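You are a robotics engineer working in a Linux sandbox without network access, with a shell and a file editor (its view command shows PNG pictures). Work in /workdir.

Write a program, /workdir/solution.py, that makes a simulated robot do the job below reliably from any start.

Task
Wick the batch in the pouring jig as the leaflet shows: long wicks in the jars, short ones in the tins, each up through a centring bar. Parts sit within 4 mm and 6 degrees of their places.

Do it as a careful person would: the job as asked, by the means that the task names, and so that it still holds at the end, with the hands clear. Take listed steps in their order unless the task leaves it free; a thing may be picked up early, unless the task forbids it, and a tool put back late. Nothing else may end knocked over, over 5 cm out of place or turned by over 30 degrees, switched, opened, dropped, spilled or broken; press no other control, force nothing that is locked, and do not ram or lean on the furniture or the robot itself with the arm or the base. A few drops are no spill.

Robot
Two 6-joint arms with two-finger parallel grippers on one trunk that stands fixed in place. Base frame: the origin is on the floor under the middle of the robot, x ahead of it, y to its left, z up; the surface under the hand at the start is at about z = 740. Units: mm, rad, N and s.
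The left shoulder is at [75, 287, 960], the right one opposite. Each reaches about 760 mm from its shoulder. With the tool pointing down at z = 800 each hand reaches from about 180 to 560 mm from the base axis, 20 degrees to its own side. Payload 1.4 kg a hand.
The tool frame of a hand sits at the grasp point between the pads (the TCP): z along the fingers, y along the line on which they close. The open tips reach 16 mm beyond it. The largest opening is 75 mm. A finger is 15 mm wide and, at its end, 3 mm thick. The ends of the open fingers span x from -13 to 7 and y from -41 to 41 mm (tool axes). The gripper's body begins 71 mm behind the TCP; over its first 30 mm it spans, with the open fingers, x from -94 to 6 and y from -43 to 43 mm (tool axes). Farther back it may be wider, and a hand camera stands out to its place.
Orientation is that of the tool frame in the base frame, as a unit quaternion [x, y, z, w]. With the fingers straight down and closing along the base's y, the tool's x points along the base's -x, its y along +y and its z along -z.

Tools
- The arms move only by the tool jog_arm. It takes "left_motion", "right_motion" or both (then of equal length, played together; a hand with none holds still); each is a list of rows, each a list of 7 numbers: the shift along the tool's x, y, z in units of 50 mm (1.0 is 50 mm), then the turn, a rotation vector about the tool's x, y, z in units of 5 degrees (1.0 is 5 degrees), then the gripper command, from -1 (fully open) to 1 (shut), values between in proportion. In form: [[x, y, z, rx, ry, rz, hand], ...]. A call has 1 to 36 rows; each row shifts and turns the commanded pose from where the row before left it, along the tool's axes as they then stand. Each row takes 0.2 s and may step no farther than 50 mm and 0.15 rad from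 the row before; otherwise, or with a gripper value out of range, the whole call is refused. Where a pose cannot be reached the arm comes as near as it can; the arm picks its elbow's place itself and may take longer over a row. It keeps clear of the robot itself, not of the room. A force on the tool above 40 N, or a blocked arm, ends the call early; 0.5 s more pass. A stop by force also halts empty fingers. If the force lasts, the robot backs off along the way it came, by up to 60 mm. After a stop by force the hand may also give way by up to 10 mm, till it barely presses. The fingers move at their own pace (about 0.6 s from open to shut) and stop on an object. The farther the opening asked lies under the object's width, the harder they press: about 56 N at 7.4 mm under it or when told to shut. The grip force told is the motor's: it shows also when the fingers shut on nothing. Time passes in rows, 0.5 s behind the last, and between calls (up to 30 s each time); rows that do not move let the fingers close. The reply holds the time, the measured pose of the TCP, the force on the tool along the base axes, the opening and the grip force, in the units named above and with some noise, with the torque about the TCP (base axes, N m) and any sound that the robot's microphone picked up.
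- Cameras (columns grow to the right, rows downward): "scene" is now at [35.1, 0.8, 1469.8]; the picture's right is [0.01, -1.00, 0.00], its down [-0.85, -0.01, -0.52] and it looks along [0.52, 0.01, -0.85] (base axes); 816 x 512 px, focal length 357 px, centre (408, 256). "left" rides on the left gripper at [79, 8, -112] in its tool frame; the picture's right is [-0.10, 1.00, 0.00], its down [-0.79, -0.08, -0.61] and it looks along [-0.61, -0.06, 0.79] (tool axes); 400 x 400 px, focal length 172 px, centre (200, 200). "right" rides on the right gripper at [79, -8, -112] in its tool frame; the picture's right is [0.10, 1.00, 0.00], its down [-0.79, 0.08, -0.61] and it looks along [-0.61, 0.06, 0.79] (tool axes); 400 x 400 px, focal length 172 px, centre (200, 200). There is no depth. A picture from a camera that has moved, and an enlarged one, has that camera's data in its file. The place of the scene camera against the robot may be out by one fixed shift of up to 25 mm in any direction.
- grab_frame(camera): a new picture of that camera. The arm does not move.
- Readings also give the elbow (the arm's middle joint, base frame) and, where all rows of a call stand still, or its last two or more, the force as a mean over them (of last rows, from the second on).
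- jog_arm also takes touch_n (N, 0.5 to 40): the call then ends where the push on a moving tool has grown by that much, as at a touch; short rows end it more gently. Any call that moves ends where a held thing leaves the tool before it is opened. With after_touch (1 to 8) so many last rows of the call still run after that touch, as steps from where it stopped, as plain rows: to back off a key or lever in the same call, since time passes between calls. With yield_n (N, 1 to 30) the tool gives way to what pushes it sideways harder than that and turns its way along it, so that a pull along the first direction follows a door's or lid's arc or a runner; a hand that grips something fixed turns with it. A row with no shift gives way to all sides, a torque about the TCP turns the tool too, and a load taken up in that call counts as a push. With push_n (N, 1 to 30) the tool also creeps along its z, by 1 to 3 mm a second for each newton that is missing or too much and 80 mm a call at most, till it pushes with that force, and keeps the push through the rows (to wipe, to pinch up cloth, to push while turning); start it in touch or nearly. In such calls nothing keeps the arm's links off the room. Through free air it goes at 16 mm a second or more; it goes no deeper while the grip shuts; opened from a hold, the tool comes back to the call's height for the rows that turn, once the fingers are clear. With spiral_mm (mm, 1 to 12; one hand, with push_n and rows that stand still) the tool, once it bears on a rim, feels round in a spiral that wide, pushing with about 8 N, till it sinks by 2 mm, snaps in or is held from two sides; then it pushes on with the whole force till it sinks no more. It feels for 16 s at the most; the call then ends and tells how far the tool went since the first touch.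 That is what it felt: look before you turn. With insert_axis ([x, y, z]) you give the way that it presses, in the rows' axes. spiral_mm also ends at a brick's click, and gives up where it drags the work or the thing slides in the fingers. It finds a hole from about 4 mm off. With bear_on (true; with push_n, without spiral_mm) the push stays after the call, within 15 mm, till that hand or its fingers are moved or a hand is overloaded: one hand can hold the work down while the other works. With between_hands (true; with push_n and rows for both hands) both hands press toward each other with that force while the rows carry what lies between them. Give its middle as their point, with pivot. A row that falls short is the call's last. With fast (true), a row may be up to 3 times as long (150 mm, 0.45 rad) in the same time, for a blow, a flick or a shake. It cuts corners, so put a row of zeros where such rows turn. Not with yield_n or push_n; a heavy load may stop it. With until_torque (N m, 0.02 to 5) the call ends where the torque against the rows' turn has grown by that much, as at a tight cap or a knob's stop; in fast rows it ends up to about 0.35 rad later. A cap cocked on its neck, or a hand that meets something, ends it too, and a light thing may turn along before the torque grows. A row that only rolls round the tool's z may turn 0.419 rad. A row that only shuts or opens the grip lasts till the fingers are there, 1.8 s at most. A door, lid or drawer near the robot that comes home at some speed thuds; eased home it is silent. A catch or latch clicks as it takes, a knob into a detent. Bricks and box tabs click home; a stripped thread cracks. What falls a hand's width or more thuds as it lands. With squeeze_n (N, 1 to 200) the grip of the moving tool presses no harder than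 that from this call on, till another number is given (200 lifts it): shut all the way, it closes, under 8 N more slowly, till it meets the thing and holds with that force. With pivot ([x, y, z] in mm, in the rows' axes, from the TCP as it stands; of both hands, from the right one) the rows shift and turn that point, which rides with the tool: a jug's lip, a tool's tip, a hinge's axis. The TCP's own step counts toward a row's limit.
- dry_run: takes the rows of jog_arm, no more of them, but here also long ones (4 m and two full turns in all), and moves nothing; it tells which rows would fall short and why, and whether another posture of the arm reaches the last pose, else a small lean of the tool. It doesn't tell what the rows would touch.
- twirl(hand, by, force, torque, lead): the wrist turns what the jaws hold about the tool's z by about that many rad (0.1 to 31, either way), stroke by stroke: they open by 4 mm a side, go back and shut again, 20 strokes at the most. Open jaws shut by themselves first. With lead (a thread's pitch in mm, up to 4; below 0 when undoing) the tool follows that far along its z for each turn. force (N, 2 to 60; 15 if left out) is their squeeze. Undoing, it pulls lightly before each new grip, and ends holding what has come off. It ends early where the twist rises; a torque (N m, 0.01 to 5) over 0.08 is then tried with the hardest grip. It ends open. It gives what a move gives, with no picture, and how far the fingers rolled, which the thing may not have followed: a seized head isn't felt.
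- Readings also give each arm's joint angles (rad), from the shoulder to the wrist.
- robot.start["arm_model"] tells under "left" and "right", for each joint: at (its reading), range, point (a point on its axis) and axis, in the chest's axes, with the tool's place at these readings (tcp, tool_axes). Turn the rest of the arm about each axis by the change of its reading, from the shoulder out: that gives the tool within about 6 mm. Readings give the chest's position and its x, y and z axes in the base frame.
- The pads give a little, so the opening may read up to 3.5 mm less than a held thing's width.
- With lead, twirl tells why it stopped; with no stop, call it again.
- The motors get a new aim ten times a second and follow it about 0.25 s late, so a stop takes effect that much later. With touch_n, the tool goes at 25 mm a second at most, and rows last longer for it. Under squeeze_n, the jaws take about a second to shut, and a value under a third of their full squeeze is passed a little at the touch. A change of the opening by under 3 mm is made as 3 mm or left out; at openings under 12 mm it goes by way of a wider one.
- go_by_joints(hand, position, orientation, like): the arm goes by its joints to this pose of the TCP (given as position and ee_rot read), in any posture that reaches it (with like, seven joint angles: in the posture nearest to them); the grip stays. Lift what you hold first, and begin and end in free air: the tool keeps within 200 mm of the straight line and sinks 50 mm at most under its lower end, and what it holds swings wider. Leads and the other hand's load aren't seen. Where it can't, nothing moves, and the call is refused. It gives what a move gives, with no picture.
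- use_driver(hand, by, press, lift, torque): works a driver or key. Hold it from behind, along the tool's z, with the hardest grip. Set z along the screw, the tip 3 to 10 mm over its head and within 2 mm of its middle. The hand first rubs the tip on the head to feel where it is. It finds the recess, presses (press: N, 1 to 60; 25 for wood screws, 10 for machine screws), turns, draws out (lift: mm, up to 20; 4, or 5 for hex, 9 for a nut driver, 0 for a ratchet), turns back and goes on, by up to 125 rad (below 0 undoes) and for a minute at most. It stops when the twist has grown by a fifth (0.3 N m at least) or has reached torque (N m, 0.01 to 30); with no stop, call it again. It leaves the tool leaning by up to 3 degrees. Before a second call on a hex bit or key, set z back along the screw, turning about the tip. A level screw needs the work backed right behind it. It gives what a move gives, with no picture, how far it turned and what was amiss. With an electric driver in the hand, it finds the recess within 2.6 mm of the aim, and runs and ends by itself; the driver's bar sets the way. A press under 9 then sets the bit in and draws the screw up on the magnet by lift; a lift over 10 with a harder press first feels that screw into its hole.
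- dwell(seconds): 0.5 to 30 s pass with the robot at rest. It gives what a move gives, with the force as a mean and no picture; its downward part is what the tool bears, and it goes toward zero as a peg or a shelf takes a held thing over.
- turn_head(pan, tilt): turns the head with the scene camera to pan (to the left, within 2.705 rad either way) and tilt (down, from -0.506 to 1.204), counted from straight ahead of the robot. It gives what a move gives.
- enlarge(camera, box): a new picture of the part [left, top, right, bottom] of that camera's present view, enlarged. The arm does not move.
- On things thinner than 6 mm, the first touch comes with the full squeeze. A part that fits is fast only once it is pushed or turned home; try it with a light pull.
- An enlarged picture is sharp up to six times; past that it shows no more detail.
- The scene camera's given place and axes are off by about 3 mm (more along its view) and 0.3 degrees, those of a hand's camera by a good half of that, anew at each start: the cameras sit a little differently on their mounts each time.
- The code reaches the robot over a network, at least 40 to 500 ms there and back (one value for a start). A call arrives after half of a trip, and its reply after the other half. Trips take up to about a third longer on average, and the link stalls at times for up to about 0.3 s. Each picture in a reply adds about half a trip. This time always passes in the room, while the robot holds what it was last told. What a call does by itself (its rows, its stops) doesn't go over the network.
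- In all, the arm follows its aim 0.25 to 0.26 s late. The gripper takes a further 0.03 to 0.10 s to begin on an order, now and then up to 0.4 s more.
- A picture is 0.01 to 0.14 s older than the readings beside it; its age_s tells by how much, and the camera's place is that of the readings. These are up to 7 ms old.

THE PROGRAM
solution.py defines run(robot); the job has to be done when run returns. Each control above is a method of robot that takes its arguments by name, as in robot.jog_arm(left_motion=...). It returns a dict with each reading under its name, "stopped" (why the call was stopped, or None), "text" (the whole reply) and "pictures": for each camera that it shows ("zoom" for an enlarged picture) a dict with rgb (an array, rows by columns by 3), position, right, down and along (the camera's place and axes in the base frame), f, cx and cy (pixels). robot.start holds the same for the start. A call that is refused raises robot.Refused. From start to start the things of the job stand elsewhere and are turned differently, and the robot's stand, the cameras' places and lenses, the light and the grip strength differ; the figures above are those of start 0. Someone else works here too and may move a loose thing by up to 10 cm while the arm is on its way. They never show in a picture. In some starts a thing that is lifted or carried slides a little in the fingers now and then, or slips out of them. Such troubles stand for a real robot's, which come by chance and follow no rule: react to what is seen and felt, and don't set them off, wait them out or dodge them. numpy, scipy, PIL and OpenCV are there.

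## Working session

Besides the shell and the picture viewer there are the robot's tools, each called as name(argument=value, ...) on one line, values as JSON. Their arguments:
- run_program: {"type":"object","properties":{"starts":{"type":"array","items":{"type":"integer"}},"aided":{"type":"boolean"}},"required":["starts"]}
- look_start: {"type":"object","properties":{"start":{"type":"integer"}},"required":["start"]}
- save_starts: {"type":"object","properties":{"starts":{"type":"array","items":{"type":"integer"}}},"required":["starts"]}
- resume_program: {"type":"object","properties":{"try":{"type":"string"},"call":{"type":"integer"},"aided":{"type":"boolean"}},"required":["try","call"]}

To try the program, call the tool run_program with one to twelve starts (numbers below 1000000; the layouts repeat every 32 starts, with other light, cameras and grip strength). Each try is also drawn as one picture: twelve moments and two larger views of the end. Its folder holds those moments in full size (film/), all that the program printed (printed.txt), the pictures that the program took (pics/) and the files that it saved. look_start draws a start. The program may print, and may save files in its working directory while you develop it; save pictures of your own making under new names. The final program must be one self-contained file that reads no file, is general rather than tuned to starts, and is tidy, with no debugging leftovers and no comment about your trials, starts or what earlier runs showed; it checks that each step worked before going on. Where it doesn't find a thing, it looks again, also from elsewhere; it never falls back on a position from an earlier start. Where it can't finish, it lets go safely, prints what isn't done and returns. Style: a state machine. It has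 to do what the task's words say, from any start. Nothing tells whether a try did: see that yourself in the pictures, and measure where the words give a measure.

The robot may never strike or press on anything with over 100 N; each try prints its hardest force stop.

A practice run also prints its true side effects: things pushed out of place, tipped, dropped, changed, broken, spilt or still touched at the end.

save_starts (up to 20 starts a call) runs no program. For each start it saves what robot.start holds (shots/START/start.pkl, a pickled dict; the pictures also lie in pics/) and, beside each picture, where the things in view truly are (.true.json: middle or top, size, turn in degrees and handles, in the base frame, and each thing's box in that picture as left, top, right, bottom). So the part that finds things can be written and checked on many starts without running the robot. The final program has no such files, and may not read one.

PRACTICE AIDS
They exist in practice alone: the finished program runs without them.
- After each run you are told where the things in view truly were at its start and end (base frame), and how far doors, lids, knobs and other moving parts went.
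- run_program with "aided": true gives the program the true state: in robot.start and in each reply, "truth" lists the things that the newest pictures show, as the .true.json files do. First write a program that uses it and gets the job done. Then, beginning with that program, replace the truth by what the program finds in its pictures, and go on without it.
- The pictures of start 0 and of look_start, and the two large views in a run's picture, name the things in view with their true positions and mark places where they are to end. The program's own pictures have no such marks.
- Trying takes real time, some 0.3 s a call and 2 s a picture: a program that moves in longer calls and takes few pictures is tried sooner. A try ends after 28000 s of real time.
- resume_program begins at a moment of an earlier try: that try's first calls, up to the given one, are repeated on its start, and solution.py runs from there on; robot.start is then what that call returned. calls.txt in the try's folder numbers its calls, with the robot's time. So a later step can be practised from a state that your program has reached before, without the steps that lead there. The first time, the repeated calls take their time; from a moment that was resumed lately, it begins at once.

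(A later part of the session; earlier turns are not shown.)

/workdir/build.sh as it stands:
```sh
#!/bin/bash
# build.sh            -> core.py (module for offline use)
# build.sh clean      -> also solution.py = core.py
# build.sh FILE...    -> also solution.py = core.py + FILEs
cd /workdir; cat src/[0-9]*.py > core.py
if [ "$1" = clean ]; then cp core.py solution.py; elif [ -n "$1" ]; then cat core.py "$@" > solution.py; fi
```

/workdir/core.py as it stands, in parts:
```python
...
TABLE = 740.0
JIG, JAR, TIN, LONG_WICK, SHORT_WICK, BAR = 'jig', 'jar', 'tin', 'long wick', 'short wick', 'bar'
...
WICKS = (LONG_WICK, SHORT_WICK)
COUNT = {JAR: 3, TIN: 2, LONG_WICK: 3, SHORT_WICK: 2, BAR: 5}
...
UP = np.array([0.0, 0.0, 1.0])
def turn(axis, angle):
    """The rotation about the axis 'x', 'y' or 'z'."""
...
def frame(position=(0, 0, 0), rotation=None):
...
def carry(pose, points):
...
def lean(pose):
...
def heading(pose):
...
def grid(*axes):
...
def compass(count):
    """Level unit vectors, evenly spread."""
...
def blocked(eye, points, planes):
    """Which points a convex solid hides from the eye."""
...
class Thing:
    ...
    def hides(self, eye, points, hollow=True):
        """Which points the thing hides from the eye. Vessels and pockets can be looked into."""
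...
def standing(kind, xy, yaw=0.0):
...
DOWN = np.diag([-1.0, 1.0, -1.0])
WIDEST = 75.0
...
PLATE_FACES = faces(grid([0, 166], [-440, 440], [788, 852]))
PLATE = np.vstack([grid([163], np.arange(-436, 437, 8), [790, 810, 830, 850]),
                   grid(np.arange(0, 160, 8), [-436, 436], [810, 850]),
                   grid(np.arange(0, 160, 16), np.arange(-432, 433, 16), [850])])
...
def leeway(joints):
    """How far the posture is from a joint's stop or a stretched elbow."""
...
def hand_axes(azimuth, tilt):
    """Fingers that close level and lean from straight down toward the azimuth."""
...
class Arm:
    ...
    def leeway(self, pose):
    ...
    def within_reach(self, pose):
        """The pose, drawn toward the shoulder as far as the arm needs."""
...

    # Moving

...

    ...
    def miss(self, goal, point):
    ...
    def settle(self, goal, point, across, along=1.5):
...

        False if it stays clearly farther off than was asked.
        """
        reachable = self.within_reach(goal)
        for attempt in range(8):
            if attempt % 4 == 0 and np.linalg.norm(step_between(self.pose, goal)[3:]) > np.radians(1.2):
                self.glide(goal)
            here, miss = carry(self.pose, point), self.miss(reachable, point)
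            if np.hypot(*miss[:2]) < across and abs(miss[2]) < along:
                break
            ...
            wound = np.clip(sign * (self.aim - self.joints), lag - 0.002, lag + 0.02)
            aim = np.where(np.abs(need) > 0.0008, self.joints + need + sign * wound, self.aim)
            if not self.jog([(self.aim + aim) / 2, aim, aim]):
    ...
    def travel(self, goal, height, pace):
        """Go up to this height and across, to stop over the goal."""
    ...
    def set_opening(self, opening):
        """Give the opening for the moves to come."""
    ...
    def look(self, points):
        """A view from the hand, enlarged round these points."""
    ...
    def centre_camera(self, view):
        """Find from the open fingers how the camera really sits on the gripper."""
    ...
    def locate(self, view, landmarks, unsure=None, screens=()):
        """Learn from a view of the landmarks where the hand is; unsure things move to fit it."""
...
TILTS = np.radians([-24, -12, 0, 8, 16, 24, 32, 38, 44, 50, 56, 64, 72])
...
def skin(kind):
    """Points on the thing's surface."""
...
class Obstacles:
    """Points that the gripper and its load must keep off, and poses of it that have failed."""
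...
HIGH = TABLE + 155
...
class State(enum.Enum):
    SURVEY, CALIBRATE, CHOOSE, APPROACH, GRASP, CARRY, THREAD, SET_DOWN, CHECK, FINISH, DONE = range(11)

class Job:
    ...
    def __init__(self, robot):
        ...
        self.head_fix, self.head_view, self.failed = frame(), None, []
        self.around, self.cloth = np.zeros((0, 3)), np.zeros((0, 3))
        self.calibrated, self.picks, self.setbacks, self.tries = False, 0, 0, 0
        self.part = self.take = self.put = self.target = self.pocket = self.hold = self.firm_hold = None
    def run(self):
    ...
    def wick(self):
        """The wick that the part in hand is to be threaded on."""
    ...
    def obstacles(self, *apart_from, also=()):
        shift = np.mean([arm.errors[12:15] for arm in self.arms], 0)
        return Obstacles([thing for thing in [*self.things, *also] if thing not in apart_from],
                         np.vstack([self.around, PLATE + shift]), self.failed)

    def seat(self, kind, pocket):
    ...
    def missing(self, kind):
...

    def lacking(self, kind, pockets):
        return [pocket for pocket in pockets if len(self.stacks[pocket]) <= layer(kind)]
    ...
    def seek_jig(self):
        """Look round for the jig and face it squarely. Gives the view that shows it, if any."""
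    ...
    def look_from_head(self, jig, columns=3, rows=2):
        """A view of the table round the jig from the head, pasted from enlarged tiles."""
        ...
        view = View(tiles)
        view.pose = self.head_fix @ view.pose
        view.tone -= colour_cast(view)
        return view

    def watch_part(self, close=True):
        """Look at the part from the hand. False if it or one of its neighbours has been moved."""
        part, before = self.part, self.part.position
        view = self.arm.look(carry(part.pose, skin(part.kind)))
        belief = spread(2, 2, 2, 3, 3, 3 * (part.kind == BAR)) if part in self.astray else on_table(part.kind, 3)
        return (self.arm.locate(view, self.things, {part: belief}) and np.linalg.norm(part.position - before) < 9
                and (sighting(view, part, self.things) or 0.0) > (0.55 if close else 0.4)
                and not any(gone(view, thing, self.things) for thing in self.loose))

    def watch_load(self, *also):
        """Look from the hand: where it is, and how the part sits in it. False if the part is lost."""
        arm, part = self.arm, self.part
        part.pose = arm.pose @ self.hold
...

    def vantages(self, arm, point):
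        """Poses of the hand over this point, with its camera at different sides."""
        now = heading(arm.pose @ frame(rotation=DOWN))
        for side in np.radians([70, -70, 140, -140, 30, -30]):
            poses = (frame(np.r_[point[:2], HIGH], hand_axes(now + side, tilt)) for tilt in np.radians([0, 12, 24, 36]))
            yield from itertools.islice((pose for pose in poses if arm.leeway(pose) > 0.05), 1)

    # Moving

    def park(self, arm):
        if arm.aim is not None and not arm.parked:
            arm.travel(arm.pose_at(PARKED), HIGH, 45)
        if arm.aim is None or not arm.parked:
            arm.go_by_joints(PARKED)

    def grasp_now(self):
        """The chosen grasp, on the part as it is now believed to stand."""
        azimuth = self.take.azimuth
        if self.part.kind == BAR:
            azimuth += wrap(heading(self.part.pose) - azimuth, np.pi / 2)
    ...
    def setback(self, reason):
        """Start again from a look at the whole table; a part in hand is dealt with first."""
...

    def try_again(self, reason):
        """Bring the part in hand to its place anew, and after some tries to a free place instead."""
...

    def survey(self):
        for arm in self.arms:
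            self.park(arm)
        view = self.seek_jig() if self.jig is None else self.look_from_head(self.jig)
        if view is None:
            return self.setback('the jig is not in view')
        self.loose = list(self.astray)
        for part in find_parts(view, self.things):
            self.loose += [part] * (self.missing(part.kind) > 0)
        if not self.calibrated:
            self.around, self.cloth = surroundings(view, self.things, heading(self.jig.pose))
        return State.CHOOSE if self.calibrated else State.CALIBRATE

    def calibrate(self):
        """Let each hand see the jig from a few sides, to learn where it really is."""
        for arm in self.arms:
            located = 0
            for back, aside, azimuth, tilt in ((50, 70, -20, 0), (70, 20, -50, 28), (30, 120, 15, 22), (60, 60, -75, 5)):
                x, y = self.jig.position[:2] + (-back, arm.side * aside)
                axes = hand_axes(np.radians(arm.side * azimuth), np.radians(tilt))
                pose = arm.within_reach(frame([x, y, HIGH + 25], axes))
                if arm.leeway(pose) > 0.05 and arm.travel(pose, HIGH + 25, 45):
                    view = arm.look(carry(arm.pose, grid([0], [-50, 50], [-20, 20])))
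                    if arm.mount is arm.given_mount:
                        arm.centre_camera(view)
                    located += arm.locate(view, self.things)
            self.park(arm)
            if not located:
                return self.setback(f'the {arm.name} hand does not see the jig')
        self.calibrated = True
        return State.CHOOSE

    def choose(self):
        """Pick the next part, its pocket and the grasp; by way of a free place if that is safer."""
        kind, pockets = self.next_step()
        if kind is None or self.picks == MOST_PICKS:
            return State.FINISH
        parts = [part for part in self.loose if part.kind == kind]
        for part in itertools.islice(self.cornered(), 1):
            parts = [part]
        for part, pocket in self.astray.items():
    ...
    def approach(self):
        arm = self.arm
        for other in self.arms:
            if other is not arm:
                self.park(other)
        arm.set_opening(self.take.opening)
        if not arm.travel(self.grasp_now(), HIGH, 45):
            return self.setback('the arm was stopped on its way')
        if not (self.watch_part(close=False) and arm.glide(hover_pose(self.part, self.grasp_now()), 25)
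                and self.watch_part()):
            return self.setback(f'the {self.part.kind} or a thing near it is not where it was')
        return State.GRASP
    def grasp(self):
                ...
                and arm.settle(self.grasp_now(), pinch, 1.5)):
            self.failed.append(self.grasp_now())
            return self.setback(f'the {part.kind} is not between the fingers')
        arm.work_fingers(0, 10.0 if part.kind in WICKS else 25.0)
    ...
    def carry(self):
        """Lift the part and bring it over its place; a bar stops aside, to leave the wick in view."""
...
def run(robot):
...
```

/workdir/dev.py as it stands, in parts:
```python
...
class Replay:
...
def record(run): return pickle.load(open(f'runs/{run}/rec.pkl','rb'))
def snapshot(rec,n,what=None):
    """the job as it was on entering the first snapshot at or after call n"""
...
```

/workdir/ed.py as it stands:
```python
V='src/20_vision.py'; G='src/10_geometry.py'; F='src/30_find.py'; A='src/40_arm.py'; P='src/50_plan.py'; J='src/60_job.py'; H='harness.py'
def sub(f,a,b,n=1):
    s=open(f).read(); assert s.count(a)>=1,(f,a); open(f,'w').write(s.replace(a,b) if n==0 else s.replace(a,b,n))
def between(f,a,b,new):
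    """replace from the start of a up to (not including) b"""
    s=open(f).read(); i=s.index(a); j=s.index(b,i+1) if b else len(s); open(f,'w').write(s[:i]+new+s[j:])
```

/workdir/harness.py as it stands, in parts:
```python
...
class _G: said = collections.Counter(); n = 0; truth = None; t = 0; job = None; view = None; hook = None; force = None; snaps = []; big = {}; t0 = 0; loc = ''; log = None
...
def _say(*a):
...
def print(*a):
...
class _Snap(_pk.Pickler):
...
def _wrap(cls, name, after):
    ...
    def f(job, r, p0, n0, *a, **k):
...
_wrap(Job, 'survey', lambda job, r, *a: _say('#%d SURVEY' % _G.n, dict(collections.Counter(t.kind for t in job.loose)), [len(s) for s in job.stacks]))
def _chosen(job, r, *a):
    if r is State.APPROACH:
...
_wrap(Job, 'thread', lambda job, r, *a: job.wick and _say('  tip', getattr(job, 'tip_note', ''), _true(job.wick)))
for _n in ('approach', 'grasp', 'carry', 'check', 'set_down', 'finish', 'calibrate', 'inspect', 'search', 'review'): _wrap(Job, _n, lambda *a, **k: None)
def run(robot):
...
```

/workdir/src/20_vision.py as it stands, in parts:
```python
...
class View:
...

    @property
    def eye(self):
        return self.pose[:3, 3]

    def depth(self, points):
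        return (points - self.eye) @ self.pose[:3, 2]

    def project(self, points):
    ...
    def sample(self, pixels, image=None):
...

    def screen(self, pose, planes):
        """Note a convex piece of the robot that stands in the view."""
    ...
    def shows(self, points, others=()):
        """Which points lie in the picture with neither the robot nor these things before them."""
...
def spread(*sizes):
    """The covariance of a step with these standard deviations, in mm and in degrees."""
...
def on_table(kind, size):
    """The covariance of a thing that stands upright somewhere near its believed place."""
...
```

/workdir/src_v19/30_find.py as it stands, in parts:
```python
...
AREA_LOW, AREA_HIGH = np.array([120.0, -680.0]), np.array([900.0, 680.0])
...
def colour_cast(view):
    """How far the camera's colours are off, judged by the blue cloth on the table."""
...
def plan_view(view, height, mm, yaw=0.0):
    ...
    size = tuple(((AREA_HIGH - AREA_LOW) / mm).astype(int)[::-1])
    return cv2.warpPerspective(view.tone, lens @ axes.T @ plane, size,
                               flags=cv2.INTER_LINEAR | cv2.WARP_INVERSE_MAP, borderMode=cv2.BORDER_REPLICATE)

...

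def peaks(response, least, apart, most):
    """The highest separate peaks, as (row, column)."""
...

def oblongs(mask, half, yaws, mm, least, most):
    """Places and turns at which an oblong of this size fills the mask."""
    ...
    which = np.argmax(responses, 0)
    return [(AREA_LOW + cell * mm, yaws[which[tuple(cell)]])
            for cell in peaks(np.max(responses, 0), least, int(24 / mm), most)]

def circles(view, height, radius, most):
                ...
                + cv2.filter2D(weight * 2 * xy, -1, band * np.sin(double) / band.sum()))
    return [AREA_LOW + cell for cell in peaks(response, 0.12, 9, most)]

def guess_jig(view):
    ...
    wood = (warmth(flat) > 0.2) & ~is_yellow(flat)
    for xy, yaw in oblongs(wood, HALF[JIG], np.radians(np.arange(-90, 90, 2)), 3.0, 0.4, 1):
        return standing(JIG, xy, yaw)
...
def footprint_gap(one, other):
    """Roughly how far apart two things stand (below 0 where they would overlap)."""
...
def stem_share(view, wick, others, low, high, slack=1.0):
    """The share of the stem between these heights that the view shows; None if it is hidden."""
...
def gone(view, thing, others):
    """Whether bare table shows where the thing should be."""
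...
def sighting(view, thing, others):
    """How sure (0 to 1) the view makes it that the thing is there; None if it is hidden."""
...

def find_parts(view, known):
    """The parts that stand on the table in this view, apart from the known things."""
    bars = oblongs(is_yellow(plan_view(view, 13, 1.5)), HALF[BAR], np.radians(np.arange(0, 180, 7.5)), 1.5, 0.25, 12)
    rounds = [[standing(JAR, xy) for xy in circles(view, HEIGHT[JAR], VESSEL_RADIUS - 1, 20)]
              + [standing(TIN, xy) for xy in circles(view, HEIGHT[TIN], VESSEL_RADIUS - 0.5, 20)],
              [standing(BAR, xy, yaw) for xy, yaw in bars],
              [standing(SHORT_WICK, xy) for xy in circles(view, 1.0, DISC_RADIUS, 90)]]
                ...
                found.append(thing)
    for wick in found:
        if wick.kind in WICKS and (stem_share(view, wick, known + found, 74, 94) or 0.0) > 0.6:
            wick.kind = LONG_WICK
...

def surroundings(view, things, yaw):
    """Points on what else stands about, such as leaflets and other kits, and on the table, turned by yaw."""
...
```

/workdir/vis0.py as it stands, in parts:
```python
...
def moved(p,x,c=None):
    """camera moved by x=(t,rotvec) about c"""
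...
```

```bash
cd /workdir; cat > e4.py <<'E'
from ed import *
# find: only peaks in view; undecided wicks are left for another look
between(F,"def peaks(","def oblongs(",'''def peaks(response, least, apart):
    """The separate peaks, as (row, column), the highest first."""
    top = cv2.dilate(response, np.ones((apart, apart), np.uint8))
    cells = np.argwhere((response == top) & (response > least))
    return cells[np.argsort(-response[tuple(cells.T)])]


''')
sub(F,"def oblongs(mask, half, yaws, mm, least, most):","def oblongs(mask, half, yaws, mm, least):")
sub(F,"""    return [(AREA_LOW + cell * mm, yaws[which[tuple(cell)]])
            for cell in peaks(np.max(responses, 0), least, int(24 / mm), most)]""","""    return [(AREA_LOW + cell * mm, yaws[which[tuple(cell)]])
            for cell in peaks(np.max(responses, 0), least, int(24 / mm))]""")
sub(F,"""    return [AREA_LOW + cell for cell in peaks(response, 0.12, 9, most)]""","""    places = AREA_LOW + peaks(response, 0.12, 9)
    return places[view.shows(np.insert(places, 2, TABLE + height, axis=1))][:most]""")
sub(F,"3.0, 0.4, 1):","3.0, 0.4):")
sub(F,"1.5, 0.25, 12)","1.5, 0.25)")
sub(F,"[standing(BAR, xy, yaw) for xy, yaw in bars],","[standing(BAR, xy, yaw) for xy, yaw in bars[:16]],")
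sub(F,"""    return cv2.warpPerspective(view.tone, lens @ axes.T @ plane, size,
                               flags=cv2.INTER_LINEAR | cv2.WARP_INVERSE_MAP, borderMode=cv2.BORDER_REPLICATE)""","""    return cv2.warpPerspective(view.tone, lens @ axes.T @ plane, size, flags=cv2.INTER_LINEAR | cv2.WARP_INVERSE_MAP)""")
between(F,"    for wick in found:\n        if wick.kind in WICKS and","def surroundings",'''    for wick in [thing for thing in found if thing.kind in WICKS]:
        tall = stem_share(view, wick, known + found, 74, 94)
        if tall is None or 0.35 < tall < 0.65:
            found.remove(wick)
        elif tall > 0.5:
            wick.kind = LONG_WICK
    return found


''')
# settle
sub(A,"""        False if it stays clearly farther off than was asked.
        \"\"\"""","""        The joints wander a little with each move, so less is asked from one attempt to the next.
        False if the point stays clearly farther off.
        \"\"\"""")
sub(A,"for attempt in range(8):\n            if attempt % 4 == 0 and","for attempt in range(12):\n            if attempt % 4 == 0 and")
sub(A,"if np.hypot(*miss[:2]) < across and abs(miss[2]) < along:","if np.hypot(*miss[:2]) < max(across, 0.3 + 0.15 * attempt) and abs(miss[2]) < max(along, 0.3 * attempt):")
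sub(A,"np.abs(need) > 0.0008","np.abs(need) > 0.0012")
# job
sub(J,"""    SURVEY, CALIBRATE, CHOOSE, APPROACH, GRASP, CARRY, THREAD, SET_DOWN, CHECK, FINISH, DONE = range(11)""","""    SURVEY, CALIBRATE, SEARCH, CHOOSE, APPROACH, GRASP, CARRY, THREAD, SET_DOWN, CHECK, FINISH, DONE = range(12)""")
sub(J,"""        shift = np.mean([arm.errors[12:15] for arm in self.arms], 0)
        return Obstacles([thing for thing in [*self.things, *also] if thing not in apart_from],
                         np.vstack([self.around, PLATE + shift]), self.failed)
""","""        return Obstacles([thing for thing in [*self.things, *also] if thing not in apart_from],
                         np.vstack([self.around, PLATE + self.base]), self.failed)
""")
sub(J,"""    @property
    def stack(self):""","""    @property
    def base(self):
        \"\"\"Where the robot's base is against what the head camera shows.\"\"\"
        return np.mean([arm.base for arm in self.arms], 0)

    @property
    def stack(self):""")
sub(J,"""    def lacking(self, kind, pockets):""","""    def take_note(self, parts):
        \"\"\"Add those of these parts to the loose ones that are still missing and have room to stand.\"\"\"
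        for part in parts:
            if self.missing(part.kind) > 0 and all(footprint_gap(part, other) > -3 for other in self.things):
                self.loose.append(part)

    def lacking(self, kind, pockets):""")
sub(J,"""        view.pose = self.head_fix @ view.pose
        view.tone -= colour_cast(view)
        return view
""","""        view.pose = self.head_fix @ view.pose
        view.screen(frame(self.base), PLATE_FACES)
        view.tone -= colour_cast(view)
        return view
""")
between(J,"    def watch_part(","    def watch_load(",'''    def watch_part(self, close=True):
        """Look at the part from the hand. False if it or one of its neighbours has been moved."""
        part, before = self.part, self.part.position
        view = self.arm.look(carry(part.pose, skin(part.kind)))
        if close and sighting(view, part, self.things) is None:
            return True
        belief = spread(2, 2, 2, 3, 3, 3 * (part.kind == BAR)) if part in self.astray else on_table(part.kind, 3)
        return (self.arm.locate(view, self.things, {part: belief}) and np.linalg.norm(part.position - before) < 9
                and (sighting(view, part, self.things) or 0.0) > (0.55 if close else 0.4)
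                and not any(gone(view, thing, self.things) for thing in self.loose))

''')
between(J,"    def vantages(","    # Moving",'''    def vantages(self, arm, point):
        """Poses of the hand over this point, with its camera at different sides."""
        now = heading(arm.pose @ frame(rotation=DOWN))
        for side in np.radians([70, -70, 140, -140, 30, -30]):
            poses = (frame(np.r_[point[:2], HIGH], hand_axes(now + side, tilt)) for tilt in TILTS[2::3])
            yield from itertools.islice((pose for pose in poses if arm.leeway(pose) > 0.05), 1)

    def in_sight(self, eye, points):
        hidden = [thing.hides(eye, points, hollow=False) for thing in self.things]
        return ~np.any([*hidden, blocked(eye - self.base, points - self.base, PLATE_FACES)], 0)

    def doubts(self, view):
        """Points of the table round the jig, each with how likely the view has missed a part there."""
        cells = carry(self.jig.pose, grid(np.arange(-260, 311, 15), np.arange(-520, 501, 15), [1]))
        free = [self.in_sight(eye, cells) for eye in self.jig.position + 1e5 * np.array([UP])][0]
        hidden = np.mean([~self.in_sight(view.eye, cells + side) for side in 8 * compass(4)], 0)
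        return cells[free], (1 + 40 * hidden)[free]

''')
sub(J,"""        free = [self.in_sight(eye, cells) for eye in self.jig.position + 1e5 * np.array([UP])][0]
        hidden = np.mean([~self.in_sight(view.eye, cells + side) for side in 8 * compass(4)], 0)
        return cells[free], (1 + 40 * hidden)[free]
""","""        cells = cells[self.in_sight(self.jig.position + 1e5 * UP, cells)]
        return cells, 1 + 40 * np.mean([~self.in_sight(view.eye, cells + side) for side in 8 * compass(4)], 0)
""")
sub(J,"""    def grasp_now(self):""","""    def bring(self, arm, goal):
        \"\"\"Take one hand high over the goal, with the other out of its way.\"\"\"
        for other in self.arms:
            if other is not arm:
                self.park(other)
        return arm.travel(goal, HIGH, 45)

    def grasp_now(self):""")
between(J,"    def survey(self):","    def choose(self):",'''    def survey(self):
        """Look over the table from the head. Parts that it cannot see stay where they were known to be."""
        for arm in self.arms:
            self.park(arm)
        view = self.seek_jig() if self.jig is None else self.look_from_head(self.jig)
        if view is None:
            return self.setback('the jig is not in view')
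        known, self.loose = self.loose, list(self.astray)
        self.take_note(find_parts(view, self.things))
        self.take_note(part for part in known if not vanished(view, part, self.things))
        self.cells, self.doubt = self.doubts(view)
        if self.calibrated:
            return State.SEARCH
        self.around, self.cloth = surroundings(view, self.things, heading(self.jig.pose))
        return State.CALIBRATE

    def calibrate(self):
        """Let each hand see the jig from a few sides, to learn where it really is."""
        able = []
        for arm in self.arms:
            for back, aside, azimuth, tilt in ((50, 70, -20, 0), (70, 20, -50, 28), (30, 120, 15, 22), (60, 60, -75, 5)):
                pose = arm.within_reach(self.jig.pose @ frame([-back, arm.side * aside, HIGH + 25 - TABLE],
                                                              hand_axes(*np.radians([arm.side * azimuth, tilt]))))
                if arm.leeway(pose) > 0.05 and self.bring(arm, pose):
                    view = arm.look(carry(arm.pose, grid([0], [-50, 50], [-20, 20])))
                    if arm.mount is arm.given_mount:
                        arm.centre_camera(view)
                    able += [arm] * arm.locate(view, self.things)
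            self.park(arm)
        if not able:
            return self.setback('no hand sees the jig')
        self.arms, self.calibrated = [arm for arm in self.arms if arm in able], True
        return State.SEARCH

    def search(self):
        """While a part is missing, look from a hand at the likeliest place that is left."""
        if not any(map(self.missing, COUNT)) or not self.doubt.any():
            return State.CHOOSE
        groups = cKDTree(self.cells).query_ball_point(self.cells, 75)
        group = max(groups, key=lambda group: self.doubt[group].sum())
        cells, doubt = self.cells[group], self.doubt[group]
        middle = np.average(cells, 0, doubt)
        looks = [(doubt @ self.in_sight(carry(pose, arm.mount[:3, 3]), cells) * np.cos(lean(pose @ frame(rotation=DOWN))), arm, pose)
                 for arm in self.arms for pose in self.vantages(arm, middle)]
        self.doubt[group] //= 8
        _, arm, pose = max(looks, key=lambda look: look[0], default=(0, None, None))
        if arm is not None:
            arm.set_opening(WIDEST)
            if self.bring(arm, pose):
                view = arm.look(cells)
                arm.locate(view, self.things)
                self.take_note(find_parts(view, self.things))
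                self.doubt[view.shows(self.cells, self.things) & (view.sample(view.project(self.cells), view.grain) == 1)] = 0
        return State.SEARCH

''')
sub(J,"""        arm = self.arm
        for other in self.arms:
            if other is not arm:
                self.park(other)
        arm.set_opening(self.take.opening)
        if not arm.travel(self.grasp_now(), HIGH, 45):
            return self.setback('the arm was stopped on its way')
""","""        arm = self.arm
        arm.set_opening(self.take.opening)
        if not self.bring(arm, self.grasp_now()):
            return self.miss('the arm was stopped on its way')
""")
sub(J,"return self.setback(f'the {self.part.kind} or a thing near it is not where it was')","return self.miss(f'the {self.part.kind} or a thing near it is not where it was')")
sub(J,"""            self.failed.append(self.grasp_now())
            return self.setback(f'the {part.kind} is not between the fingers')""","""            return self.miss(f'the {part.kind} is not between the fingers')""")
sub(J,"""            self.failed.append(self.grasp_now())
            return self.setback(f'the fingers missed the {part.kind}')""","""            return self.miss(f'the fingers missed the {part.kind}')""")
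sub(J,"""    def try_again(self, reason):""","""    def miss(self, reason):
        \"\"\"A setback before the part is in hand: it is to be found anew, and taken another way.\"\"\"
        self.failed.append(self.grasp_now())
        self.loose.remove(self.part)
        return self.setback(reason)

    def try_again(self, reason):""")
sub(J,"""        self.around, self.cloth = np.zeros((0, 3)), np.zeros((0, 3))
""","""        self.around = self.cloth = self.cells = self.doubt = None
""")
sub(F,"def find_parts(view, known):",'''def vanished(view, thing, others):
    """Whether the view shows that the thing is no longer there."""
    return gone(view, thing, others) or edges_missing(view, thing, others)


def find_parts(view, known):''')
E
python3 e4.py; grep -n "vanished" -A4 src/30_find.py
```

```text
210:def vanished(view, thing, others):
211-    """Whether the view shows that the thing is no longer there."""
212-    return gone(view, thing, others) or edges_missing(view, thing, others)
213-
214-
```

```bash
cd /workdir; cat > e4.py <<'E'
from ed import *
between(F,"def vanished(","def find_parts(","")
sub(J,"if not vanished(view, part, self.things))","if not gone(view, part, self.things))")
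between(J,"    def search(self):","    def choose(self):",'''    def search(self):
        """While a part is missing, look from a hand at the likeliest place that is left."""
        if not (any(map(self.missing, COUNT)) and self.doubt.any()):
            return State.CHOOSE
        group = max(cKDTree(self.cells).query_ball_point(self.cells, 75), key=lambda group: self.doubt[group].sum())
        cells, doubt = self.cells[group], self.doubt[group]
        self.doubt[group] //= 8
        looks = [(arm, pose) for arm in self.arms for pose in self.vantages(arm, np.average(cells, 0, doubt))]
        gains = [-pose[2, 2] * doubt @ self.in_sight(carry(pose, arm.mount[:3, 3]), cells) for arm, pose in looks]
        if looks:
            arm, pose = looks[np.argmax(gains)]
            arm.set_opening(WIDEST)
            if self.bring(arm, pose):
                view = arm.look(cells)
                arm.locate(view, self.things)
                self.take_note(find_parts(view, self.things))
                sharp = view.sample(view.project(self.cells), view.grain) == 1
                self.doubt[sharp & view.shows(self.cells, self.things)] = 0
        return State.SEARCH

''')
sub(H,"def _chosen(","""_wrap(Job, 'search', lambda job, r, *a: r is State.SEARCH and _say('#%d SEARCH' % _G.n, _G.view.eye, _G.loc, dict(collections.Counter(t.kind for t in job.loose)), job.doubt.sum()))
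def _chosen(""")
sub(H,"'inspect', 'search', 'review'","'inspect', 'review'")
E
python3 e4.py; ./build.sh; export OMP_NUM_THREADS=1 OPENBLAS_NUM_THREADS=1
cat > t40.py <<'E'
# find_parts on hand views of a run (first look at each part), with that part forgotten
from dev import *
rec=record(sys.argv[1]); ims=[]; last=None
for k,(n,w,_) in enumerate(rec[2]):
    if w=='watch_part' and rec[2][k-1][1]=='approach':
        job,R,_=snapshot(rec,n,w); arm,part=job.arm,job.part; job.loose.remove(part)
        v=arm.look(carry(part.pose,skin(part.kind))); arm.locate(v,job.things); t0=time.process_time(); F=find_parts(v,job.things)
        print(n,part.kind,'tilt %.0f'%np.degrees(job.take.style.tilt),[(f.kind,np.round(f.position-part.position)[:2]) for f in F],'%.1fs'%(time.process_time()-t0))
E
python3 t40.py 019_start13; (python3 plansim.py 2 9 16 17 20 25 26)
```

```text
39 tin tilt 0 [('tin', array([ 0., -1.])), ('jar', array([217., 388.]))] 1.7s
66 tin tilt 32 [('tin', array([1., 1.])), ('jar', array([ -40., -245.]))] 1.7s
103 jar tilt 0 [('jar', array([ 0., -0.])), ('short wick', array([82., 69.]))] 1.5s
138 jar tilt 0 [('jar', array([0., 0.])), ('short wick', array([ 44., 318.]))] 1.5s
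169 jar tilt 24 [('jar', array([0., 1.])), ('short wick', array([  6., -84.]))] 1.7s
196 short wick tilt 0 [('tin', array([-283., -115.])), ('short wick', array([-0., -0.])), ('short wick', array([ 90., -15.]))] 1.6s
230 short wick tilt -12 [] 1.6s
267 long wick tilt 0 [('long wick', array([-0., -0.]))] 1.6s
349 long wick tilt -12 [] 1.5s
389 long wick tilt -12 [('long wick', array([-1., -0.]))] 1.6s
420 bar tilt 0 [('tin', array([-109.,   13.])), ('bar', array([ 0., -1.]))] 1.4s
460 bar tilt 8 [('bar', array([-1.,  0.]))] 1.6s
506 bar tilt 0 [('tin', array([-137.,   97.])), ('bar', array([-0., -1.]))] 1.4s
544 bar tilt 16 [('jar', array([  73., -491.])), ('bar', array([0., 1.]))] 1.7s
589 bar tilt 0 [('bar', array([-0.,  0.]))] 1.5s
 2 B>t16Esg4/16 T1g13/6 T3g27/6 J0 J2 J4t24 S3 S1t24 L4 L2 L> L0 B1t16 B3 B0 B4 B2t38 | 31s max 9
 9 T3g15/6 T1g14/6 J4 J0 J2t16 S1 S3t32 L4 L2 L0t-12 B1 B3 B4t-12 B0t32 B2Esg5/39 | 22s max 3
16 T3g15/6 T1g24/6 J4 J2t-12 J0t24 S3 S1 L4 L2 L0t-12 B3 B1 B0t-12 B>s B4 B2t32Es | 42s max 10
17 T3t32g12/6 T1t-12g12/6 J0 J2 J4t24 S1 S3 L>t44 L0 L>t44 L2 L>t72 L4t-12 B1 B3 B0t-12 B>t-24Esg3/13 B2 B>t32s B4t32 | 37s max 8
20 T1g13/6 T3t32g5/6 J2 J4 J0t-12 S1 S3t-12 L2 L4 L0t24 B1 B3t-12 B0t-12 B2t24 B>t-24 B4 | 27s max 10
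25 T3g13/6 T1t32g18/6 J0 J2 J4t44 S1 S> S3 L4 L2 L>t24 L0 B3 B1 B4 B2t16 B0t32 | 26s max 4
26 T3g14/6 T1g15/6 J0 J2 J4t32 S1 S3t-12 L4 L2 L> L0 B1 B3t24 B4t-12 B0t-12 B2Esg5/39 | 32s max 11
```

```bash
cd /workdir; cat > e4.py <<'E'
from ed import *
sub(V,"""    def screen(self, pose, planes):""","""    def sharp(self, points):
        \"\"\"Which points lie in the most enlarged part of the picture.\"\"\"
        return (self.depth(points) > 30) & (np.abs(self.sample(self.project(points), self.grain) - 1) < 0.1)

    def screen(self, pose, planes):""")
sub(F,"places[view.shows(np.insert(places, 2, TABLE + height, axis=1))][:most]","places[view.sharp(np.insert(places, 2, TABLE + height, axis=1))][:most]")
sub(F,"""            if all(footprint_gap(thing, other) > -8 for other in others) \\
""","""            if view.sharp(thing.top[None])[0] and all(footprint_gap(thing, other) > -8 for other in others) \\
""")
sub(J,"""                sharp = view.sample(view.project(self.cells), view.grain) == 1
                self.doubt[sharp & view.shows(self.cells, self.things)] = 0
""","""                slanting = np.hypot(*(self.cells - view.eye)[:, :2].T) > 60
                self.doubt[slanting & view.sharp(self.cells) & view.shows(self.cells, self.things)] = 0
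""")
sub(J,"""        looks = [(arm, pose) for arm in self.arms for pose in self.vantages(arm, np.average(cells, 0, doubt))]""","""        looks = [(arm, pose) for arm in self.arms for pose in self.vantages(arm, np.average(cells, 0, doubt), 25)]""")
sub(J,'''    def vantages(self, arm, point):
        """Poses of the hand over this point, with its camera at different sides."""''','''    def vantages(self, arm, point, short=0.0):
        """Poses of the hand over this point or a little short of it, with its camera at different sides."""''')
sub(J,"""            poses = (frame(np.r_[point[:2], HIGH], hand_axes(now + side, tilt)) for tilt in TILTS[2::3])
""","""            place = np.r_[point[:2], HIGH] - short * turn('z', now + side)[:, 0]
            poses = (frame(place, hand_axes(now + side, tilt)) for tilt in np.radians([0, 12, 24, 36, 50]))
""")
E
python3 e4.py; ./build.sh; export OMP_NUM_THREADS=1 OPENBLAS_NUM_THREADS=1; python3 t40.py 019_start13 & python3 t40.py 019_start24 > /tmp/o; wait; cat /tmp/o; grep -h ENDS runs/01*/log.txt | head; grep -h SLIDE runs/01*/log.txt | head -5
```

```text
39 tin tilt 0 [('tin', array([ 0., -1.]))] 1.3s
66 tin tilt 32 [('tin', array([1., 1.]))] 1.2s
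103 jar tilt 0 [('jar', array([ 0., -0.]))] 1.2s
138 jar tilt 0 [('jar', array([0., 0.]))] 1.3s
169 jar tilt 24 [('jar', array([0., 1.]))] 1.2s
196 short wick tilt 0 [('short wick', array([-0., -0.]))] 1.1s
230 short wick tilt -12 [] 1.2s
267 long wick tilt 0 [('long wick', array([-0., -0.]))] 1.1s
349 long wick tilt -12 [] 1.3s
389 long wick tilt -12 [('long wick', array([-1., -0.]))] 1.3s
420 bar tilt 0 [('bar', array([ 0., -1.]))] 1.2s
460 bar tilt 8 [('bar', array([-1.,  0.]))] 1.2s
506 bar tilt 0 [('bar', array([-0., -1.]))] 1.1s
544 bar tilt 16 [('bar', array([0., 1.]))] 1.2s
589 bar tilt 0 [('bar', array([-0.,  0.]))] 1.2s
36 bar tilt 38 [('bar', array([-0., -0.]))] 1.3s
69 tin tilt 32 [('tin', array([ 1., -1.]))] 1.2s
102 tin tilt 32 [('tin', array([ 1., -1.]))] 1.2s
136 jar tilt 0 [('jar', array([ 1., -0.]))] 1.3s
166 jar tilt 0 [('jar', array([1., 1.]))] 1.3s
194 jar tilt 24 [('jar', array([0., 1.]))] 1.1s
247 short wick tilt 0 [('short wick', array([-0., -0.]))] 1.4s
280 short wick tilt 24 [('short wick', array([-1., -0.]))] 1.2s
312 long wick tilt 0 [('long wick', array([0., 0.]))] 1.3s
345 long wick tilt 0 [('long wick', array([-0., -0.]))] 1.3s
372 long wick tilt 0 [('long wick', array([0., 1.]))] 1.3s
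409 long wick tilt 44 [('long wick', array([1., 2.]))] 1.5s
442 long wick tilt 0 [('long wick', array([0., 0.]))] 1.2s
476 bar tilt 0 [('bar', array([-0., -0.]))] 1.3s
511 bar tilt 8 [('bar', array([0., 1.]))] 1.2s
554 bar tilt 8 [('bar', array([0., 1.]))] 1.2s
600 bar tilt 16 [('bar', array([-1.,  0.]))] 1.2s
644 bar tilt 38 [('bar', array([0., 0.]))] 1.2s
#556 t=778 CHOOSE bar at [ 638.6 -247.2] -> 2 right tilt 32 az 10/90 ENDS open 75 gap 8/18
#584 t=744 CHOOSE bar at [408.3 226.9] -> [354.  24. 740.] left tilt 44 az 10/0 ENDS open 75 gap 5/20
#675 t=1193 CHOOSE bar at [523.6  33.2] -> 2 left tilt 24 az -94/-90 ENDS open 75 gap 37/40
#559 t=770 CHOOSE bar at [273.9  -3.6] -> [264.2  54.8 740. ] left tilt 0 az -163/-90 SLIDE open 40 gap 8/32
#650 t=896 CHOOSE bar at [411.4 229.7] -> [311.8 168.5 740. ] left tilt 0 az 101/-60 SLIDE open 40 gap 18/23
#644 t=904 CHOOSE bar at [ 207.2 -370.6] -> [ 263.6 -136.7  740. ] right tilt -12 az -60/90 SLIDE open 40 gap 7/29
#522 t=919 CHOOSE bar at [210.2 162.6] -> [312.3 183.5 740. ] left tilt -12 az 30/60 SLIDE open 40 gap 20/47
#625 t=1049 CHOOSE bar at [ 227.  -455.4] -> [ 280.  -103.9  740. ] right tilt 0 az -38/90 SLIDE open 40 gap 7/28
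```

```bash
cd /workdir; ./build.sh harness.py; cat resnap.py; cat > t41.py <<'E'
# smoke test: replay a record through solution.py till the calls part ways
from dev import *
import solution as S
S._say=lambda *a: print(' '.join(map(str,a))[:220])
S.run(Replay(record(sys.argv[1])))
E
export OMP_NUM_THREADS=1 OPENBLAS_NUM_THREADS=1; python3 t41.py 019_start26 2>&1 | tail -30; python3 -m pyflakes core.py 2>&1 | head
```

```text
import sys,pickle,io,contextlib
from dev import record,Replay
import sol19 as S
def go(run):
    rec=record(run); R=Replay(rec); R.start=rec[0]
    with contextlib.redirect_stdout(io.StringIO()) as o: S.run(R)
    ok=R.n==len(rec[1])
    if ok: pickle.dump((rec[0],rec[1],S._G.snaps,S._G.big),open(f'runs/{run}/rec.pkl','wb'))
    return run,ok,R.n,len(rec[1])
if __name__=='__main__':
    import multiprocessing as mp
    for r in mp.Pool(2,maxtasksperchild=1).imap(go,sys.argv[1:]): print(r,flush=True)
#12 SURVEY {'jar': 3, 'tin': 2, 'bar': 5, 'short wick': 1, 'long wick': 3} [0, 0, 0, 0, 0]
  #15 cal left [-4.9 12.3 -0.8  1.3  1.7  0.9]
  #18 cal left [-0.4  1.6 -2.1  0.3  0.4 -0.1]
  #21 cal left [-1.5 -0.6 -0.3 -0.4  0.3 -0.5]
  #24 cal left [ 0.1  0.4 -0.1 -0.4  0.2  0.4]
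  #28 cal right [-1.6  5.  -2.6 -1.5 -0.5  3.3]
  #31 cal right [ 0.7  0.5  0.  -1.  -0.3 -0.1]
  #34 cal right [-2.8  1.4  0.1  0.  -0.3  0.5]
  #37 cal right [-0.3  0.  -0.1  0.1 -0.2 -0.3]
>>> #40 Traceback (most recent call last):
  File "/workdir/solution.py", line 1889, in run
    _G.job = Job(rec); _G.job.run()
                       ~~~~~~~~~~^^
  File "/workdir/solution.py", line 1328, in run
    sta
>>> #40 END t=64 real 7 cpu 8
python3.13: No module named pyflakes
```

```bash
cd /workdir; export OMP_NUM_THREADS=1 OPENBLAS_NUM_THREADS=1; sed -i 's/\[:220\]/[-600:]/' t41.py; python3 t41.py 019_start26 2>&1 | tail -12; python3 t41.py 019_start13 2>&1 | tail -12; cp -r src src_v20; cp solution.py sol20.py
```

```text
  File "/workdir/solution.py", line 1328, in run
    state = getattr(self, state.name.lower())()
  File "/workdir/solution.py", line 1852, in g
    r = f(self, *a, **k)
  File "/workdir/solution.py", line 1632, in search
    view = arm.look(cells)
  File "/workdir/solution.py", line 1032, in look
    picture = self.robot.grab_frame(camera=self.name)['pictures'][self.name]
              ~~~~~~~~~~~~~~~~~~~~~~~~~~~~~~~~~~~~~~~~~~~~~~~~~~~^^^^^^^^^^^
KeyError: 'left'

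>>> #40 END t=64 real 7 cpu 8
  File "/workdir/solution.py", line 1032, in look
    picture = self.robot.grab_frame(camera=self.name)['pictures'][self.name]
              ~~~~~~~~~~~~~~~~~~~~~^^^^^^^^^^^^^^^^^^
  File "/workdir/solution.py", line 1815, in call
    try: r = getattr(s._r, name)(**kw)
             ~~~~~~~~~~~~~~~~~~~^^^^^^
  File "/workdir/dev.py", line 45, in call
    nm,k,r=s.log[s.n]; assert nm==name,(s.n,nm,name); s.n+=1
                              ^^^^^^^^
AssertionError: (96, 'jog_arm', 'grab_frame')

>>> #97 END t=156 real 17 cpu 18
```

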